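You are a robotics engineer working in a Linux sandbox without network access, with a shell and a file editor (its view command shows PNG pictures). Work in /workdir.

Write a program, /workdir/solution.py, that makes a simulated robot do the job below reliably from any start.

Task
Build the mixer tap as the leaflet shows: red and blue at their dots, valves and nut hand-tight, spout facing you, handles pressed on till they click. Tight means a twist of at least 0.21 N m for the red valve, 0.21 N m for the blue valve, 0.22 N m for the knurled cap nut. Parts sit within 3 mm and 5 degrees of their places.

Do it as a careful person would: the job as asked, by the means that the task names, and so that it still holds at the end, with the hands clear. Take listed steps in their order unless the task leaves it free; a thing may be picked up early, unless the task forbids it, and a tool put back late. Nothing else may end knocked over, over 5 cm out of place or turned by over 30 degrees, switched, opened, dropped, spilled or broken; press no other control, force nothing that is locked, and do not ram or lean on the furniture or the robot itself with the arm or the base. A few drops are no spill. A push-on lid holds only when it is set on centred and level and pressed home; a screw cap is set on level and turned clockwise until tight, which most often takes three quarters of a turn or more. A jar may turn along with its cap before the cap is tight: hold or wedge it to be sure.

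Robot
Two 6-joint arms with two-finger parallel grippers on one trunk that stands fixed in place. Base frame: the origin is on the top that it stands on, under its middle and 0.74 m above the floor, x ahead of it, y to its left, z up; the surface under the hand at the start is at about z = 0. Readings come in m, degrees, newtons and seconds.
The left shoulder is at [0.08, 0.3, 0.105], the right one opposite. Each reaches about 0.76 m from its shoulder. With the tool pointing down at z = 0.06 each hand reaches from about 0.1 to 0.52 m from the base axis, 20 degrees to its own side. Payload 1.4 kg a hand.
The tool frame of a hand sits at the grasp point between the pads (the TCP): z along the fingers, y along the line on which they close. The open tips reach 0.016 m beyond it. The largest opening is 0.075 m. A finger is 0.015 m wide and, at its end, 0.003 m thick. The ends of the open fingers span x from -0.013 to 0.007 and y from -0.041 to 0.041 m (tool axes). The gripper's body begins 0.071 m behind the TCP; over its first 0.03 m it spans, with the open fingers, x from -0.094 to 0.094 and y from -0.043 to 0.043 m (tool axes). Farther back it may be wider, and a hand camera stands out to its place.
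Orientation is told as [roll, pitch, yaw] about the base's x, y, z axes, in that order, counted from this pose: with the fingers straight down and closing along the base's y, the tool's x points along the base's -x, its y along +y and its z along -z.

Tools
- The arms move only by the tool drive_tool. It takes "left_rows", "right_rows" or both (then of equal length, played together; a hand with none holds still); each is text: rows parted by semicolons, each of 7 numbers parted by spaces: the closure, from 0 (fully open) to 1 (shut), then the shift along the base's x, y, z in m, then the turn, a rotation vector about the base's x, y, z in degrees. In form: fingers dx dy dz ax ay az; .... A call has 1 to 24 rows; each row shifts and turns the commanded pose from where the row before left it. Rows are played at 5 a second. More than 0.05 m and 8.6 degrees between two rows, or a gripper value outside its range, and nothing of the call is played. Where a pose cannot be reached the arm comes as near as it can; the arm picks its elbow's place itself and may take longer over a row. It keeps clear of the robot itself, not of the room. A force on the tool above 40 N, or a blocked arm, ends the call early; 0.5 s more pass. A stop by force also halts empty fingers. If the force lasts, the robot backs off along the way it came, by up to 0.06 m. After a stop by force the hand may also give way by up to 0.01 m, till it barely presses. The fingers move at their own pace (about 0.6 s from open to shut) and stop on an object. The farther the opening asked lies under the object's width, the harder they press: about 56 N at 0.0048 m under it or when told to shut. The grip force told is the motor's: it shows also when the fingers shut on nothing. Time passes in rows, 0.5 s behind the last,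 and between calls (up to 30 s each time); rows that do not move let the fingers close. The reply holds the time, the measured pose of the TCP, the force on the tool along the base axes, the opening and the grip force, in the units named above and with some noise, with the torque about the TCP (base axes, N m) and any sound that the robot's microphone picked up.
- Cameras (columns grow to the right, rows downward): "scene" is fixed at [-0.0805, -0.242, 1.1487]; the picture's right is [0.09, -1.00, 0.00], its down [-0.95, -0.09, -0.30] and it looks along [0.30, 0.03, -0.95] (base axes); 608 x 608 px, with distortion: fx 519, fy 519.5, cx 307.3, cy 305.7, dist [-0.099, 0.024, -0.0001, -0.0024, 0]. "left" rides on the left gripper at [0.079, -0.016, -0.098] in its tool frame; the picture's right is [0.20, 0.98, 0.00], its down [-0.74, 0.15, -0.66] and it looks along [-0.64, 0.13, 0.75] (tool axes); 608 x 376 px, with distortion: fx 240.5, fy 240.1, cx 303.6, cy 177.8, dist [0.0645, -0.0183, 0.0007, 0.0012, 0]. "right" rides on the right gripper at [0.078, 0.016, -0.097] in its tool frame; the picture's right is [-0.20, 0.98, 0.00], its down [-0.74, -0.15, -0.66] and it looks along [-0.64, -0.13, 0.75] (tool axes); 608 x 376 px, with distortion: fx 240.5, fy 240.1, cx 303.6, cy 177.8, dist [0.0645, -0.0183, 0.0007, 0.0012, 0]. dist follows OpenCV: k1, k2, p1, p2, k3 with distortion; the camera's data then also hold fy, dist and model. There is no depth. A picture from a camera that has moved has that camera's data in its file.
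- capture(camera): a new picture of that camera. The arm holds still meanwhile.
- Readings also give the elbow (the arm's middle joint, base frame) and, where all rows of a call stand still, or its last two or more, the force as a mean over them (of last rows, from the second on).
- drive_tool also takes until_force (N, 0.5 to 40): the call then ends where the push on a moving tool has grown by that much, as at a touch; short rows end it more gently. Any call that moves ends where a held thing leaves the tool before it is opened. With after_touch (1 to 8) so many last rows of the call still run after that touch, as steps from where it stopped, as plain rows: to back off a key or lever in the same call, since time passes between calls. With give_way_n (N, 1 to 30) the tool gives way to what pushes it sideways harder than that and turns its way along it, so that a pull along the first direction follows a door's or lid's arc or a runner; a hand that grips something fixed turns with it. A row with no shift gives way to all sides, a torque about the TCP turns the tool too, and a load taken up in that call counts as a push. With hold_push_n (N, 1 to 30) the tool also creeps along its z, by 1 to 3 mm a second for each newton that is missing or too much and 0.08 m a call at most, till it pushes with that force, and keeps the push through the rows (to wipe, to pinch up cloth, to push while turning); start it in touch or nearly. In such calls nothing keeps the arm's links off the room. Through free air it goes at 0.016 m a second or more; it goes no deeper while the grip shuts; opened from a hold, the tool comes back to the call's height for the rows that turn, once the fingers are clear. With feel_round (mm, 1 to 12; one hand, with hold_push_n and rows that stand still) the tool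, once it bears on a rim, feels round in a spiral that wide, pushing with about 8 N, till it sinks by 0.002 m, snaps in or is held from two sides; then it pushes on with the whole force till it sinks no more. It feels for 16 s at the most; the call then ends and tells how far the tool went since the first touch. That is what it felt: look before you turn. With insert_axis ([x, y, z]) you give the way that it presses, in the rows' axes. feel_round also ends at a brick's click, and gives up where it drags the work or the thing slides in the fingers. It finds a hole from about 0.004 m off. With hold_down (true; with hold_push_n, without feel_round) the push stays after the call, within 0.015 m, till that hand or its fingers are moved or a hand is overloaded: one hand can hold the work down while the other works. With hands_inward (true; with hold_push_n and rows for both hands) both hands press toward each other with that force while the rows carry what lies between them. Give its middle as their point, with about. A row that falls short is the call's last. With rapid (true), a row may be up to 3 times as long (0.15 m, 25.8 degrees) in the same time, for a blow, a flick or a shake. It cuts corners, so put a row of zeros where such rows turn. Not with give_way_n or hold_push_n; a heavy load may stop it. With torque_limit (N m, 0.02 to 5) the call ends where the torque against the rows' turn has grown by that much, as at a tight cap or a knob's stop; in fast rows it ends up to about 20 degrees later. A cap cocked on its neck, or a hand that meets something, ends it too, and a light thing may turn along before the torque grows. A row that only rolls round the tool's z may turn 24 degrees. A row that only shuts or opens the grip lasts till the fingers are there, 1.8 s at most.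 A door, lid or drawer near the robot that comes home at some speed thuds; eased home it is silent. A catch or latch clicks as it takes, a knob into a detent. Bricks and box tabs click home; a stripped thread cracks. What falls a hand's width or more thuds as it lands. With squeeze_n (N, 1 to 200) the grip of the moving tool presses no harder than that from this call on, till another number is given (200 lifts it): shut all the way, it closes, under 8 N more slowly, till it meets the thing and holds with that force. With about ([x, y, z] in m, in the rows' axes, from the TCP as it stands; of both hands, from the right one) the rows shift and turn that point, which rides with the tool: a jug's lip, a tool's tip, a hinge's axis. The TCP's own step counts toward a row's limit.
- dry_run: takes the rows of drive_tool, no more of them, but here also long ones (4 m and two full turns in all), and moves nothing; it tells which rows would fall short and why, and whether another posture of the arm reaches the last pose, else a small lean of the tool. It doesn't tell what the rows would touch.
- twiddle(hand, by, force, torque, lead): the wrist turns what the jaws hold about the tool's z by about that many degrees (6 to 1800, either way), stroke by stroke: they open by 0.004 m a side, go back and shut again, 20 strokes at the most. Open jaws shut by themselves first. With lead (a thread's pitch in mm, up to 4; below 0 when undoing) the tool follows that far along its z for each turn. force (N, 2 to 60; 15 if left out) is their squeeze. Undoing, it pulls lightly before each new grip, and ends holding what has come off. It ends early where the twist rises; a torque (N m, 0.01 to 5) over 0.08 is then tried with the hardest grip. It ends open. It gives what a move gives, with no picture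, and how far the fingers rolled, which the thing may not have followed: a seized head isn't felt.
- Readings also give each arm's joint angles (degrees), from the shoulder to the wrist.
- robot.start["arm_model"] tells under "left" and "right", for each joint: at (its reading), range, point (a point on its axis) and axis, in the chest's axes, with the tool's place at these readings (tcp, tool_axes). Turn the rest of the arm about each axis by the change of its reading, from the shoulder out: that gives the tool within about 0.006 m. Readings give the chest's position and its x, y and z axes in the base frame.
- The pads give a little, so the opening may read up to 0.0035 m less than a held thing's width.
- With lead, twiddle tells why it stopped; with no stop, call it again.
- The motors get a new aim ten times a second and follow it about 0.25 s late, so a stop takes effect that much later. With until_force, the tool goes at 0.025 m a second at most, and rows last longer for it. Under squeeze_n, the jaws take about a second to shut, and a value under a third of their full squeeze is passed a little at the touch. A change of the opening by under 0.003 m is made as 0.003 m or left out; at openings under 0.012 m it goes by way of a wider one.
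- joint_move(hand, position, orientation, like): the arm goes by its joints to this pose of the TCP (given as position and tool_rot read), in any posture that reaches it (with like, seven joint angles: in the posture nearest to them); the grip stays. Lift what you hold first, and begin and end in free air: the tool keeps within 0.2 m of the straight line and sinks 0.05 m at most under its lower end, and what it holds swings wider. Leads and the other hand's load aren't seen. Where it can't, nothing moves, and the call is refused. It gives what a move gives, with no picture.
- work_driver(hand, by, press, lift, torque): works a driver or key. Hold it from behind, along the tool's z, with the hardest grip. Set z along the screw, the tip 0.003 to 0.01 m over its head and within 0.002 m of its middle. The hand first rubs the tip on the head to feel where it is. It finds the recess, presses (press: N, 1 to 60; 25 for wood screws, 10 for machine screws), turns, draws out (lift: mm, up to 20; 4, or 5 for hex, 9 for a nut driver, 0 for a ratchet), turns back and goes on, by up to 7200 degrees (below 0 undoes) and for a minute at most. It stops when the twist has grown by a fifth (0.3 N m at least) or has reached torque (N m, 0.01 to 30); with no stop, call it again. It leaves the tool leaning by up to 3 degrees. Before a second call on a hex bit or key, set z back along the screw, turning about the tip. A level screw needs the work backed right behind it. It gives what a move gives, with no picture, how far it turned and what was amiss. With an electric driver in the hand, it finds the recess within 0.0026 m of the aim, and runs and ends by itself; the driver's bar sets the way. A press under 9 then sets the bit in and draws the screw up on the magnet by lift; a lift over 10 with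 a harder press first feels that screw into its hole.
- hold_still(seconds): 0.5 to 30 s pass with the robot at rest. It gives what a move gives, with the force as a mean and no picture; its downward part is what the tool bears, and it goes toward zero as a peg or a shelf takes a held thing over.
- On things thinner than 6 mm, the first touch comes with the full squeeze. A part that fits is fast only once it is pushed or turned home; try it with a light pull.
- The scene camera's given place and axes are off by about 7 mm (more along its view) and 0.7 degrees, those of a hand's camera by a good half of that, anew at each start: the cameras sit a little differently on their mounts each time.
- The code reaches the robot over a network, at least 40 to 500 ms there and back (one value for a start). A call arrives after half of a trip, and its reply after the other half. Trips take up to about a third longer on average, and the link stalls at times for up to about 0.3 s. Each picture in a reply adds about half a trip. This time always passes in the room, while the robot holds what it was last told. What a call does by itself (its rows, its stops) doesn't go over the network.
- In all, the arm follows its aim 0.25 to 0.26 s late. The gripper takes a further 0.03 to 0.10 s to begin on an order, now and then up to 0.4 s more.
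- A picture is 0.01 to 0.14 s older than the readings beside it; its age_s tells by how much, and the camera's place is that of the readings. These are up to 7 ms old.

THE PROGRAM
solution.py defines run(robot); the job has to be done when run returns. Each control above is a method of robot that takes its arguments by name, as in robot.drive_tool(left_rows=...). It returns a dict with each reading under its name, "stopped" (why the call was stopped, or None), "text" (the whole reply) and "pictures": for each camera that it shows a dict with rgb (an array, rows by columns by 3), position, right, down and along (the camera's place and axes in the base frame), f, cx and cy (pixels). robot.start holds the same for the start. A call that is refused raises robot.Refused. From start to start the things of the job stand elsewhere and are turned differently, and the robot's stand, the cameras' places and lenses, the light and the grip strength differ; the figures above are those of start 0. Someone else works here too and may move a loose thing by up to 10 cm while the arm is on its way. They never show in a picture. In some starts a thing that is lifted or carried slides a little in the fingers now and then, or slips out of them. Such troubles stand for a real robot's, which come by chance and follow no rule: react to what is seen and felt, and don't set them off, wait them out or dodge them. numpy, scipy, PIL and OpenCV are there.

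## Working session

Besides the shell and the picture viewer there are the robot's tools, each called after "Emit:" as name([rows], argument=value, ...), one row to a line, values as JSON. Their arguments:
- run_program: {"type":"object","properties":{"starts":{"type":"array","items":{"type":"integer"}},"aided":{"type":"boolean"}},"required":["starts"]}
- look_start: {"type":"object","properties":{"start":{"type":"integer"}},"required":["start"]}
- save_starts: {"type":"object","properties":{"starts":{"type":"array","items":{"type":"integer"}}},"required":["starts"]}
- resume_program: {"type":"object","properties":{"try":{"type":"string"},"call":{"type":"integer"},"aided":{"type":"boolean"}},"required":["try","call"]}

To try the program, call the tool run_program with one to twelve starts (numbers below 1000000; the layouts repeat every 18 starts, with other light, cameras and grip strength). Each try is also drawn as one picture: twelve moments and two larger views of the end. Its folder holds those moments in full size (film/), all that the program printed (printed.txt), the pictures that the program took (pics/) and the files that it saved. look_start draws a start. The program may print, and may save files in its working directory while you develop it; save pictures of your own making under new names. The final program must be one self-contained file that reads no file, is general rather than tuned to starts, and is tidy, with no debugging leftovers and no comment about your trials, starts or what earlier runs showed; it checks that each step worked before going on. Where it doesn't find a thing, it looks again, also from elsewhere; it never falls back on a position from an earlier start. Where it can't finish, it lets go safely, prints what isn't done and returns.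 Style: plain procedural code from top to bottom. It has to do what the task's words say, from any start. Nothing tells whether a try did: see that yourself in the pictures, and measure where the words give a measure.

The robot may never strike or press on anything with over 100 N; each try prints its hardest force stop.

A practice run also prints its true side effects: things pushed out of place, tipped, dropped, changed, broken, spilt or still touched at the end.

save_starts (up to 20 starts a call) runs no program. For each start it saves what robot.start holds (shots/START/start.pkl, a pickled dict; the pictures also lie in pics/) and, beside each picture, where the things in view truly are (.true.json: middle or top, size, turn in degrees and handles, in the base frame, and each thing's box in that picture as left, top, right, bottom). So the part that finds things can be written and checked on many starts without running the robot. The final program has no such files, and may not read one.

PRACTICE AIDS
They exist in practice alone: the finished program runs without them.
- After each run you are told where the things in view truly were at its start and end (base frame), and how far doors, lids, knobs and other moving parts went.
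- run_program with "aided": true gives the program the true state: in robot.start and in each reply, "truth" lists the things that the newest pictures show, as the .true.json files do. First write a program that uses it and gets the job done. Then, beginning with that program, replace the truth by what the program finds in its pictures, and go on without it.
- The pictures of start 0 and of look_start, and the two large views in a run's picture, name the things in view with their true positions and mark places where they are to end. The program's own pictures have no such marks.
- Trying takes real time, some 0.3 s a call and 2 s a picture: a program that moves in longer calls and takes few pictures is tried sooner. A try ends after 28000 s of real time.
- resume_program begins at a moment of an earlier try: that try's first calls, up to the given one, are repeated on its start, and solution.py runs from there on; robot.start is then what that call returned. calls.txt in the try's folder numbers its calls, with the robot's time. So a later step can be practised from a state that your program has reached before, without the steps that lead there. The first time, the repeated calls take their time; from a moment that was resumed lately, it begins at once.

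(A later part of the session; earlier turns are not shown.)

View /workdir/v/a.png

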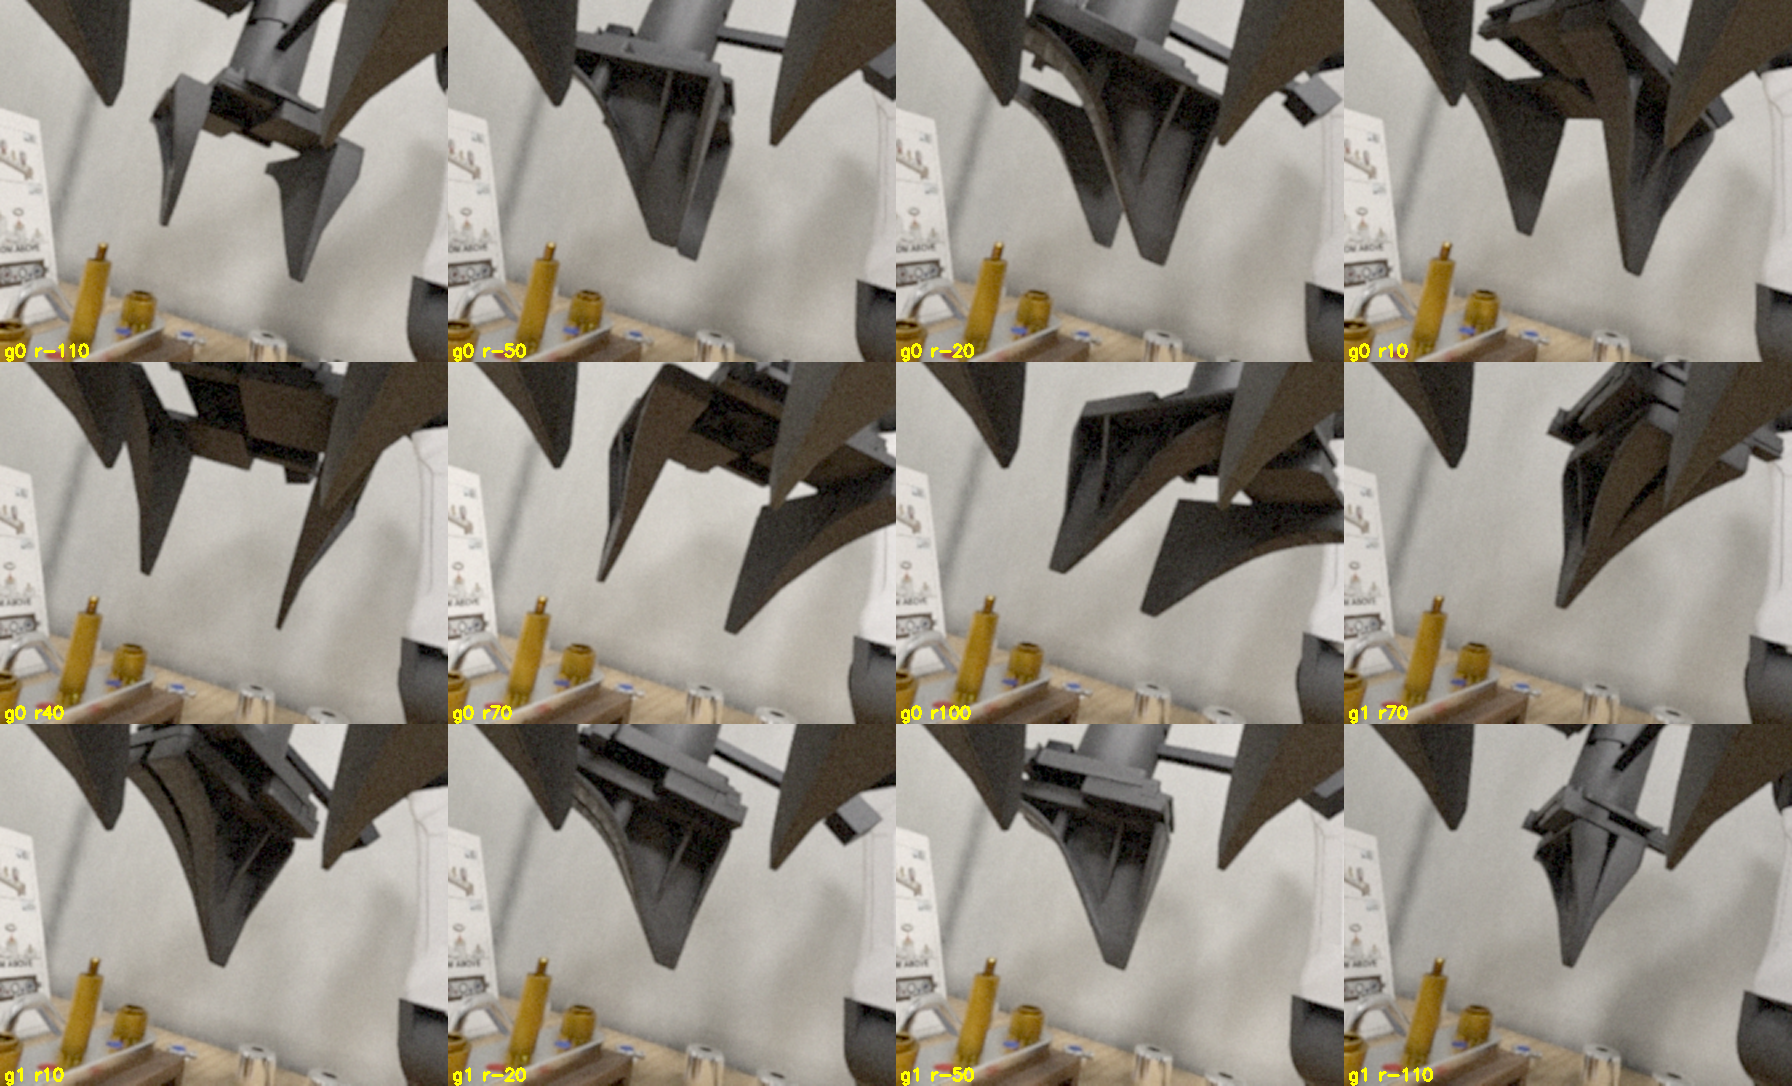

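```bash
cd /workdir && ls && cat lib0.py && cat cam.py && cat mont.py
```

```text
ba.py
cam.py
errfit.py
g1.py
g2.py
g3.py
g4.py
g5.py
g6.py
gfit.py
kin.py
lib0.py
mont.py
pics
runs
s1.py
s2.py
shots
solution.py
start0
truepose.py
v
import numpy as np, pickle, time, cv2
from scipy.spatial.transform import Rotation as Rot
R0=np.diag([-1.,1,-1])
J=[0,1,3,4,5,6]
G={}
def rv(v): return Rot.from_rotvec(v,degrees=True).as_matrix()
def rpy(a): return Rot.from_euler('xyz',a,degrees=True).as_matrix()@R0
def setup(robot):
    G['robot']=robot; G['r']=robot.start; G['log']=[]; G['grip']={'left':0,'right':0}
    st=robot.start
    if 'arm_model' in st:
      for side in ('left','right'):
        m=st['arm_model'][side]
        ax=np.array(m['axis'])[J]; ax/=np.linalg.norm(ax,axis=1)[:,None]
        G[side]=dict(at=np.array(m['at'])[J],rng=np.array(m['range'])[J],pt=np.array(m['point'])[J]+st['chest position'],ax=ax,
           tcp=np.array(m['tcp'])+st['chest position'],R=Rot.from_matrix(np.array(m['tool_axes']).T).as_matrix())
def fk(side,q):
    s=G[side];R=np.eye(3);t=np.zeros(3);P=[];A=[]
    for i in range(6):
        p=R@s['pt'][i]+t; a=R@s['ax'][i]; P.append(p);A.append(a)
        Q=rv(a*(q[i]-s['at'][i])); R=Q@R; t=Q@(t-p)+p
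    return R@s['tcp']+t,R@s['R'],np.array(P),np.array(A)
def ik(side,p,R,q0=None,margin=1):
    s=G[side]
    if q0 is None:
        q0=s['at'].copy(); az=np.degrees(np.arctan2(p[1]-s['pt'][0][1],p[0]-s['pt'][0][0])); q0[0]=az*s['ax'][0][2]
    q=np.array(q0,float)
    for it in range(60):
        pp,RR,P,A=fk(side,q)
        e=np.r_[p-pp,0.2*Rot.from_matrix(R@RR.T).as_rotvec()]
        if np.linalg.norm(e)<1e-5: break
        Jm=np.vstack([np.cross(A,pp-P).T,0.2*A.T])
        dq=np.degrees(np.linalg.solve(Jm.T@Jm+1e-4*np.eye(6),Jm.T@e))
        dq*=min(1,20/max(abs(dq).max(),1e-9))
        q=np.clip(q+dq,s['rng'][:,0]+margin,s['rng'][:,1]-margin)
    return q,np.linalg.norm(e)
def pose(side): r=G['r']; return np.array(r[side+'_position']),rpy(r[side+'_tool_rot'])
def joints(side): return np.array(G['r'][side+'_joint angles'])[J]
def posture(side,p,lean=0,roll=0,side_lean=0):
    b=G[side]['pt'][0]; az=np.degrees(np.arctan2(p[1]-b[1],p[0]-b[0]))
    return rv([0,0,az])@rv([0,-lean,0])@rv([side_lean,0,0])@rv([0,0,roll])@R0
def play(side,poses,**kw):
    p,R=pose(side); rows=[]
    for (p1,R1) in poses:
        rows.append('%.3f '%G['grip'][side]+' '.join('%.5f'%v for v in np.r_[p1-p,Rot.from_matrix(R1@R.T).as_rotvec(degrees=True)])); p,R=p1,R1
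    for i in range(0,len(rows),24):
        G['r']=G['robot'].drive_tool(**{side+'_rows':';'.join(rows[i:i+24])},**kw)
        if G['r']['stopped'] or 'out of reach' in G['r']['text']: print('!!',G['r']['stopped'],[l for l in G['r']['text'].split('\n') if 'reach' in l])
        if G['r']['stopped']: break
    return G['r']
def jmove(side,p,R):
    q1,e=ik(side,p,R)
    if e>1e-3: print('unreach',p); return False
    q0=joints(side); pa,Ra=pose(side)
    n=int(max(abs(q1-q0).max()/5,np.linalg.norm(p-pa)/0.025,np.degrees(Rot.from_matrix(R@Ra.T).magnitude())/5,1))+1
    play(side,[fk(side,q0+(q1-q0)*(i+1)/n)[:2] for i in range(n)]); return True
def line(side,p,R=None,step=0.02,**kw):
    pa,Ra=pose(side); R=Ra if R is None else R
    w=Rot.from_matrix(R@Ra.T).as_rotvec(degrees=True)
    n=int(max(np.linalg.norm(p-pa)/step,np.linalg.norm(w)/6))+1
    return play(side,[(pa+(p-pa)*(i+1)/n,rv(w*(i+1)/n)@Ra) for i in range(n)],**kw)
def grip(side,g,n=1,**kw):
    G['grip'][side]=g
    G['r']=G['robot'].drive_tool(**{side+'_rows':';'.join(['%.3f 0 0 0 0 0 0'%g]*n)},**kw); return G['r']
def snap(cam,tag=''):
    r=G['robot'].capture(camera=cam); c=r['pictures'][cam]
    G['log'].append(dict(cam=cam,tag=tag,pic=c,truth=r.get('truth'),read={k:v for k,v in G['r'].items() if k not in('pictures','truth','text')}))
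    return c
def dump(): pickle.dump(G['log'],open('log.pkl','wb'))
import numpy as np, cv2, pickle, json
def K(c): return np.array([[c['f'],0,c['cx']],[0,c['fy'],c['cy']],[0,0,1.]])
def Rc(c):
    M=np.array([c['right'],c['down'],c['along']]).T
    u,s,v=np.linalg.svd(M); return u@v
def proj(c,P,R=None,t=None):
    R=Rc(c) if R is None else R; t=np.array(c['position']) if t is None else t
    X=(np.atleast_2d(P)-t)@R
    x=X[:,0]/X[:,2];y=X[:,1]/X[:,2];r2=x*x+y*y;k1,k2,p1,p2,k3=c['dist']
    g=1+k1*r2+k2*r2*r2
    return np.c_[c['f']*(x*g+2*p1*x*y+p2*(r2+2*x*x))+c['cx'],c['fy']*(y*g+p1*(r2+2*y*y)+2*p2*x*y)+c['cy']]
def ray(c,uv,R=None):
    R=Rc(c) if R is None else R
    n=cv2.undistortPointsIter(np.array(uv,float).reshape(-1,1,2),K(c),np.array(c['dist']),None,None,(3,30,1e-9)).reshape(-1,2)
    return np.c_[n,np.ones(len(n))]@R.T
def onplane(c,uv,z):
    d=ray(c,uv); p=np.array(c['position']); return p+d*((z-p[2])/d[:,2])[:,None]
import pickle,sys,cv2,numpy as np
def mont(ims,cols,out,labels=None,scale=1):
    o=[]
    for i,im in enumerate(ims):
        im=np.ascontiguousarray(im.copy())
        if scale!=1: im=cv2.resize(im,None,fx=scale,fy=scale,interpolation=cv2.INTER_CUBIC if scale>1 else cv2.INTER_AREA)
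        if labels: cv2.putText(im,str(labels[i]),(4,im.shape[0]-6),0,0.55,(255,255,0),2)
        o.append(im)
    H=max(i.shape[0] for i in o);W=max(i.shape[1] for i in o)
    o=[np.pad(i,((0,H-i.shape[0]),(0,W-i.shape[1]),(0,0))) for i in o]
    while len(o)%cols: o.append(np.zeros_like(o[0]))
    cv2.imwrite(out,np.vstack([np.hstack(o[i:i+cols]) for i in range(0,len(o),cols)])[:,:,::-1])
if __name__=='__main__':
    L=pickle.load(open(sys.argv[1],'rb')); idx=eval(sys.argv[2])
    mont([L[i]['pic']['rgb'] for i in idx],3,'v/a.png',[f"{i} {L[i]['tag']}" for i in idx],float(sys.argv[3]) if len(sys.argv)>3 else 1)
```

```bash
cd /workdir && cat gfit.py && cat kin.py | head -120 && cat errfit.py && ls runs runs/* v | head -120
```

```text
from cam import *
from mont import mont
from scipy.spatial.transform import Rotation as Rot
np.set_printoptions(precision=2,suppress=True,linewidth=200)
def load(run):
    L=pickle.load(open(run+'/log.pkl','rb'));idx,R,T,X,cnt=pickle.load(open(run+'/ba.pkl','rb'))
    V={}
    try: s,Q,t=pickle.load(open(run+'/sim.pkl','rb'))
    except FileNotFoundError: s,Q,t=1,np.eye(3),np.zeros(3)
    masks={}
    for sd in ('left','right'):
        ims=[L[i]['pic']['rgb'].max(2) for i in idx if L[i]['cam']==sd]
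        if ims: masks[sd]=cv2.dilate((np.percentile(ims,75,axis=0)<110).astype('uint8'),np.ones((9,9)))
    for k,i in enumerate(idx):
        if cnt[k]<26: continue
        c=dict(L[i]['pic']);Rk=Q@R[k];c['position']=s*Q@T[k]+t;c['right'],c['down'],c['along']=Rk.T;c['mask']=masks[L[i]['cam']]
        c['im']=cv2.GaussianBlur(np.sqrt(c['rgb'].astype('float32'))*16,(0,0),0.5);V[i]=c
    return L,V
def frame(a):
    a=a/np.linalg.norm(a);u=np.cross(a,[0,1.,0.01]);u/=np.linalg.norm(u);return u,np.cross(a,u),a
def circle(c,r,n=32,a=np.array([0,0,1.]),a0=0,a1=360):
    u,v,a=frame(a);t=np.radians(np.linspace(a0,a1,n,endpoint=False)+(a1-a0)/n/2)[:,None]
    return np.array(c)+r*(np.cos(t)*u+np.sin(t)*v),-np.sin(t)*u+np.cos(t)*v
def seg(p,q,n=20):
    p=np.array(p,float);q=np.array(q,float);t=(np.arange(n)[:,None]+.5)/n
    return p+(q-p)*t,np.tile((q-p)/np.linalg.norm(q-p),(n,1))
def sil(c,r,h0,h1,eye,n=8,a=np.array([0,0,1.])):
    a=a/np.linalg.norm(a);d=eye-c;d=d-a*(d@a);D=np.linalg.norm(d);d/=D;w=np.cross(a,d);k=min(r/D,.999);o=[]
    for s in (1,-1):
        b=c+r*(k*d+s*np.sqrt(1-k*k)*w);o.append(seg(b+a*h0,b+a*h1,n))
    return np.r_[o[0][0],o[1][0]],np.r_[o[0][1],o[1][1]]
def hidden(P,eye,cyls,eps=0.0004):
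    h=np.zeros(len(P),bool)
    for c,a,r,h0,h1 in cyls:
        r=r-eps;h0=h0+eps;h1=h1-eps
        o=P-c;d=eye-P;oz=o@a;dz=d@a;o=o-np.outer(oz,a);d=d-np.outer(dz,a)
        A=(d*d).sum(1)+1e-12;B=(o*d).sum(1);D=B*B-A*((o*o).sum(1)-r*r);s=np.sqrt(np.maximum(D,0))
        dz=np.where(abs(dz)<1e-9,1e-9,dz);z0=(h0-oz)/dz;z1=(h1-oz)/dz
        lo=np.maximum.reduce([(-B-s)/A,np.minimum(z0,z1),0*A]);hi=np.minimum.reduce([(-B+s)/A,np.maximum(z0,z1),0*A+1])
        h|=(D>0)&(hi>lo)
    return h
def fit(V,model,x0,sig,reach=(6,5,4,3,2.5,2,2,1.5,1.5),views=None,minsize=0):
    x=np.array(x0,float);sig=np.array(sig,float)
    for R in reach:
        H=np.diag(1/sig**2);g=(x-x0)/sig**2;E=[]
        for i,c in V.items():
            if views and i not in views: continue
            eye=c['position'];P,Tn,vis=model(x,eye)
            vis=vis&((P-eye)@c['along']>0.03)
            u=proj(c,P);vis&=(u[:,0]>6)&(u[:,0]<602)&(u[:,1]>6)&(u[:,1]<370)
            vis&=np.linalg.norm((P-eye)@Rc(c)[:,:2],axis=1)<1.6*((P-eye)@c['along'])
            vis[vis]=c['mask'][u[vis,1].astype(int),u[vis,0].astype(int)]==0
            if vis.sum()<5: continue
            u=u[vis];t=proj(c,(P+Tn*1e-4)[vis])-u;t/=np.linalg.norm(t,axis=1)[:,None];n=np.c_[t[:,1],-t[:,0]]
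            s=np.arange(-R-.5,R+.51,.25);m=(u[:,None]+s[None,:,None]*n[:,None]).astype('float32')
            pr=cv2.remap(c['im'],m[...,0],m[...,1],cv2.INTER_CUBIC,borderMode=cv2.BORDER_REPLICATE)
            gr=np.linalg.norm(pr[:,4:]-pr[:,:-4],axis=2);s=s[2:-2]
            k=(gr*np.exp(-.5*(s/R)**2)).argmax(1);st=gr[np.arange(len(k)),k];ok=(k>0)&(k<len(s)-1)&(st>6);d=s[k]
            Jm=np.zeros((len(u),len(x)))
            for j in range(len(x)):
                y=x.copy();y[j]+=sig[j]*1e-3;Jm[:,j]=((proj(c,model(y,eye)[0][vis])-u)*n).sum(1)/(sig[j]*1e-3)
            w=ok*np.minimum(st/20,1)/(1+(d/(R/3))**2)/0.5**2
            H+=Jm.T@(Jm*w[:,None]);g-=Jm.T@(w*d);E+=list(d[ok])
        x-=np.linalg.solve(H,g)
    return x,np.sqrt(np.diag(np.linalg.inv(H))),np.median(np.abs(E)),len(E)
def draw(V,model,x,ids,half=60,scale=5,out='v/a.png',cols=3,ctr=None):
    ims=[]
    for i in ids:
        c=V[i];P,_,vis=model(x,c['position']);u=proj(c,P[vis]);m=np.median(u,0).astype(int) if ctr is None else proj(c,ctr)[0].astype(int)
        im=np.pad(c['rgb'],((300,300),(300,300),(0,0)))[m[1]+300-half:m[1]+300+half,m[0]+300-half:m[0]+300+half]
        im=cv2.resize(im,None,fx=scale,fy=scale,interpolation=cv2.INTER_CUBIC)
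        for p in (u-m+half+.5)*scale-.5: cv2.circle(im,(int(p[0]),int(p[1])),1,(0,255,0),-1)
        ims.append(im)
    mont(ims,cols,out,ids)
def cat(parts,eye,cyls=()):
    P=np.concatenate([p[0] for p in parts]);T=np.concatenate([p[1] for p in parts]);return P,T,~hidden(P,eye,cyls)
Z=np.array([0,0,1.])
def tri(V,sel,near,rad=0.04):
    A=np.zeros((3,3));b=np.zeros(3)
    for c in V.values():
        if (near-c['position'])@c['along']<0.05: continue
        u=proj(c,near)[0];n,l,st,ce=cv2.connectedComponentsWithStats(sel(c['rgb'].astype(int)).astype('uint8'))
        k=[i for i in range(1,n) if st[i,4]>40 and np.linalg.norm(ce[i]-u)<rad*240/np.linalg.norm(near-c['position'])]
        if len(k)!=1: continue
        d=ray(c,ce[k[0]])[0];d/=np.linalg.norm(d);M=np.eye(3)-np.outer(d,d);A+=M;b+=M@c['position']
    return np.linalg.solve(A,b)
red=lambda im:(im[...,0]>2.5*im[...,1])&(im[...,0]>100)
blue=lambda im:(im[...,2]>1.8*im[...,0])&(im[...,2]>80)
import numpy as np, pickle
from scipy.spatial.transform import Rotation as Rot
R0=np.diag([-1.,1,-1])
J=[0,1,3,4,5,6]
class Arm:
    def __init__(s,start,side):
        m=start['arm_model'][side]
        s.at=np.array(m['at'])[J]; s.rng=np.array(m['range'])[J]
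        s.pt=np.array(m['point'])[J]+np.array(start['chest position']); s.ax=np.array(m['axis'])[J]
        s.ax/=np.linalg.norm(s.ax,axis=1)[:,None]
        s.tcp=np.array(m['tcp'])+np.array(start['chest position']); s.R=Rot.from_matrix(np.array(m['tool_axes']).T).as_matrix()
    def fk(s,q,full=False):
        R=np.eye(3);t=np.zeros(3);P=[];A=[]
        for i in range(6):
            p=R@s.pt[i]+t; a=R@s.ax[i]; P.append(p);A.append(a)
            Q=Rot.from_rotvec(a*np.radians(q[i]-s.at[i])).as_matrix()
            R=Q@R; t=Q@(t-p)+p
        if full: return R@s.tcp+t,R@s.R,np.array(P),np.array(A)
        return R@s.tcp+t,R@s.R
    def ik(s,p,R,q0=None,margin=0):
        q=np.array(s.at if q0 is None else q0,float)
        for it in range(100):
            pp,RR,P,A=s.fk(q,True)
            e=np.r_[p-pp,0.2*Rot.from_matrix(R@RR.T).as_rotvec()]
            if np.linalg.norm(e)<1e-5: break
            Jm=np.vstack([np.cross(A,pp-P).T,0.2*A.T])
            dq=np.degrees(np.linalg.solve(Jm.T@Jm+1e-4*np.eye(6),Jm.T@e))
            dq*=min(1,20/max(abs(dq).max(),1e-9))
            q=np.clip(q+dq,s.rng[:,0]+margin,s.rng[:,1]-margin)
        return q,np.linalg.norm(e)
def rpy(a): return Rot.from_euler('xyz',a,degrees=True).as_matrix()@R0
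if __name__=='__main__':
    st=pickle.load(open('shots/0/start.pkl','rb'))
    a=Arm(st,'right')
    print(a.fk(np.array([0,0,0,0,90,0]),True))
    print(a.fk(np.array([0,0,90,90,90,0]),True))
    print(a.fk(np.array([0.3,26.9,67.2,87.8,89.7,0.4])))
    for pitch in (0,-10,-20,-45,-90,10,20,45):
      print('pitch',pitch)
      for z in (0.02,0.05,0.08,0.11,0.14,0.17,0.2,0.25,0.3):
        ok=[]
        for r in np.arange(0.05,0.8,0.01):
            q,e=a.ik(np.array([0.06+r,-0.3,z]),rpy([0,pitch,0]))
            if e<1e-4: ok.append(r)
        print('  z',z,(round(min(ok),2),round(max(ok),2),len(ok)) if ok else None)
from gfit import *
from lib0 import setup,fk,rpy,rv,J,G
from scipy.optimize import least_squares
import sys
run=sys.argv[1];st=pickle.load(open(f'shots/{sys.argv[2]}/start.pkl','rb'))
class Rb: start=st
setup(Rb)
L,V=load(run)
def T(p,R): M=np.eye(4);M[:3,:3]=R;M[:3,3]=p;return M
def grav(side,q):
    p,R,P,A=fk(side,q)
    ms=[(1.5,(P[1]+P[2])/2,2),(1.0,(P[2]+P[3])/2,3),(.45,(P[3]+P[4])/2,4),(.4,P[5],5),(.75,p-R[:,2]*.1,6)]
    return np.array([sum(A[j]@np.cross(c-P[j],[0,0,-9.81*m]) for m,c,k in ms if j<k) for j in range(6)])
for side in ('right','left'):
    ids=[i for i in V if L[i]['cam']==side and i not in (26,27,29,30,7)]
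    D=[]
    for i in ids:
        q=np.array(L[i]['read'][side+'_joint angles'])[J];c=L[i]['pic']
        D.append((q,T(c['position'],Rc(c)),T(V[i]['position'],Rc(V[i])),grav(side,q),np.linalg.inv(T(*fk(side,q)[:2]))))
    M=np.mean([d[4]@d[1] for d in D],0);print(side,'mount',(M[:3,3]*1e3).round(2),'tau',np.mean([d[3] for d in D],0),np.std([d[3] for d in D],0))
    for name,use in (('off+mount',[1,0,1,0,0]),('+base',[1,0,1,1,0]),('+grav',[1,1,1,0,0]),('+grav+base',[1,1,1,1,0]),('+gain',[1,1,1,1,1])):
        sig=np.r_[[3]*6,[1]*6,[.4]*3,[3]*3,[.5]*3,[2]*3,[1]*6]*np.repeat(np.array(use)+1e-4,6)
        def res(y):
            x=y*sig;o=[y]
            for q,Tr,Tt,g,Fi in D:
                E=np.linalg.inv(Tt)@T(x[21:24]/1e3,rv(x[18:21]))@T(*fk(side,q+x[:6]+x[6:12]*g+x[24:30]*(q-G[side]['at'])/57)[:2])@Fi@Tr@T(x[15:18]/1e3,rv(x[12:15]))
                o.append(np.r_[Rot.from_matrix(E[:3,:3]).as_rotvec(degrees=True)/.1,E[:3,3]/.0004])
            return np.concatenate(o)
        s=least_squares(res,np.zeros(30),max_nfev=8);x=s.x*sig;r=s.fun[30:].reshape(-1,6)
        print(name,'rms deg',r[:,:3].std(0)*.1,'mm',r[:,3:].std(0)*.4);print('    ',*[x[6*k:6*k+6] for k in range(5) if use[k]])
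runs:
002_start1
003_start16
004_start18
004_start19
005_start4
006_start4

runs/002_start1:
pics

runs/003_start16:
calls.txt
film
film.png
pics
printed.txt
solution.py

runs/004_start18:
calls.txt
film
film.png
pics
printed.txt
solution.py

runs/004_start19:
calls.txt
film
film.png
pics
printed.txt
solution.py

runs/005_start4:
ba.pkl
calls.txt
film
film.png
log.pkl
pics
printed.txt
sim.pkl
solution.py

runs/006_start4:
calls.txt
film
film.png
log.pkl
pics
printed.txt
solution.py

v:
a.png
sc0.png
sc1.png
sc2.png
```

View /workdir/start0/pics/000_scene.png

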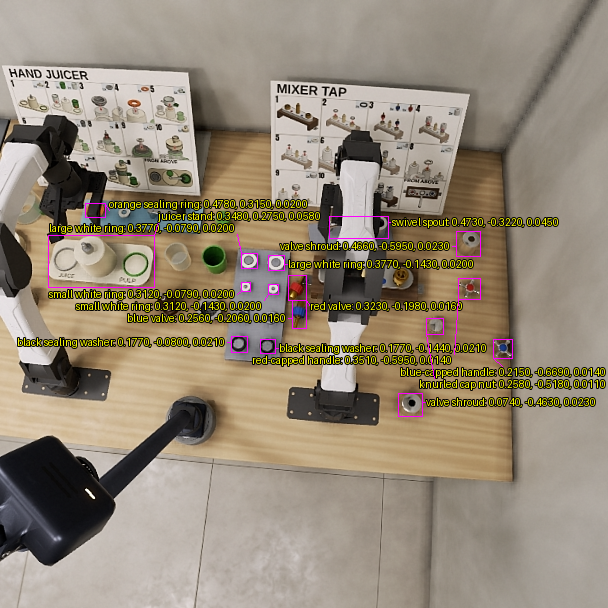

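```bash
cd /workdir && python mont.py runs/006_start4/log.pkl "[0,1,2,3,4,5,8,11,14]" && cp v/a.png v/b.png && python mont.py runs/005_start4/log.pkl "[17,18,19,21,23,25,28,32,33]" && cat s2.py && cat g6.py
```

```text
def run(robot):
    setup(robot)
    for S in ('right','left'):
        p,R=pose(S); line(S,p+[0.01,0,0.05],posture(S,p,15))
    tgt=np.array([0.2,-0.07,0.17])
    jmove('right',tgt,posture('right',tgt,12))
    # left camera looking at the right gripper
    best=None
    Mc=np.array([0.078,-0.016,-0.0988]); d=np.array([-0.35,0.05,0.93]);d/=np.linalg.norm(d)
    for lean in (50,60,70):
      for roll in (0,):
        for az in range(-100,-40,5):
            R=rv([0,0,az])@rv([0,-lean,0])@rv([0,0,roll])@R0
            p=tgt+[0,0,0.02]-R@d*0.22-R@Mc
            q,e=ik('left',p,R,margin=3)
            if e<1e-4:
                sc=abs(lean-70)+abs(q[4]-90)*.1
                if best is None or sc<best[0]: best=(sc,p,R)
    print(best)
    p=np.array([0.2,0.2,0.22]);jmove('left',p,posture('left',p,30))
    jmove('left',best[1],best[2])
    for g in (0,1):
      grip('right',g,3)
      for roll in (-110,-80,-50,-20,10,40,70,100)[::1 if g==0 else -1]:
        jmove('right',tgt,posture('right',tgt,12,roll)); G['r']=robot.hold_still(seconds=0.5); snap('left','g%d r%d'%(g,roll))
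    dump()
from gfit import *
from lib0 import rpy,rv
run='runs/005_start4'
L,V=load(run)
def T(p,R): M=np.eye(4);M[:3,:3]=R;M[:3,3]=p;return M
for side in('right','left'):
    Ms=[np.linalg.inv(T(l['read'][side+'_position'],rpy(l['read'][side+'_tool_rot'])))@T(l['pic']['position'],Rc(l['pic'])) for l in L if l['cam']==side]
    M=np.mean(Ms,0);print(side,M[:3,3]*1e3,np.std(Ms,0)[:3,3]*1e3,np.degrees(np.std(Ms,0)[:3,:3].max()));print(M[:3,:3].T.round(4).tolist())
    if side=='right': MR=M@T(np.array([1.17,3.85,-2.87])/1e3,rv([-.42,-.04,-.16]))
c=L[53]['pic']
def t2(l,sgn):
    A=np.zeros((3,3));b=np.zeros(3)
    for o,u in l:
        d=ray(c,np.array(u)/2+[90-.25,100-.25],MR[:3,:3])[0];d/=np.linalg.norm(d);M=np.eye(3)-np.outer(d,d);A+=M;b+=M@(MR[:3,3]-[0,sgn*o/2e3,0])
    return np.linalg.solve(A,b)*1e3
print('A tip',t2([(75.1,(291,102)),(38.1,(353,93)),(0,(419,82))],-1))
print('B tip',t2([(75.1,(567,56)),(38.1,(498,69)),(0,(426,81))],1))
print('B near inner',t2([(75.1,(707,315)),(38.1,(572,323)),(0,(440,340))],1))
print('B near outer',t2([(75.1,(862,302)),(38.1,(715,313)),(0,(572,327))],1))
print('B 838',t2([(75.1,(838,262)),(38.1,(700,268)),(0,(563,280))],1))
print('B bump',t2([(75.1,(618,115)),(38.1,(535,128)),(0,(452,140))],1))
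print('A mid outer',t2([(75.1,(118,298)),(38.1,(207,290)),(0,(308,282))],-1))
print('A root outer',t2([(75.1,(45,430)),(38.1,(152,420)),(0,(271,414))],-1))
print('A root inner',t2([(75.1,(165,378)),(38.1,(275,366)),(0,(393,355))],-1))
idx,R,Tt,X,cnt=pickle.load(open(run+'/ba.pkl','rb'));s,Q,t=pickle.load(open(run+'/sim.pkl','rb'));X=s*X@Q.T+t
m=(X[:,0]>.5)&(X[:,2]>.02)&(X[:,1]<.09)&(X[:,1]>-.4)&(X[:,0]<.8);P=X[m]
for k in range(5):
    a=np.linalg.lstsq(np.c_[np.ones(len(P)),P[:,1:]],P[:,0],rcond=None)[0];r=np.c_[np.ones(len(P)),P[:,1:]]@a-P[:,0];P=P[abs(r)<max(2*r.std(),.002)]
print('leaflet x=',a*1e3,P.min(0)*1e3,P.max(0)*1e3)
# table edges
print('corner',onplane(V[17],(340,214),0)*1e3,onplane(V[0],(75,205),0)*1e3,onplane(V[17],(5,214),0)*1e3,onplane(V[18],(195,180),0)*1e3)
print('leaflet corners',onplane(V[17],(311,155),0)*1e3,onplane(V[33],(352,170),0)*1e3)
xs,ys=np.meshgrid(np.arange(.52,.19,-.0005),np.arange(.19,-.0,-.0005),indexing='ij')
ims=[]
for i in (40,44,48,36):
    u=proj(V[i],np.c_[xs.ravel(),ys.ravel(),np.full(xs.size,.006)]).reshape(*xs.shape,2).astype('float32');im=cv2.remap(V[i]['rgb'],u[...,0],u[...,1],cv2.INTER_CUBIC);im[::20,::20]=(255,0,0);ims.append(im)
mont(ims,4,'v/a.png')
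```

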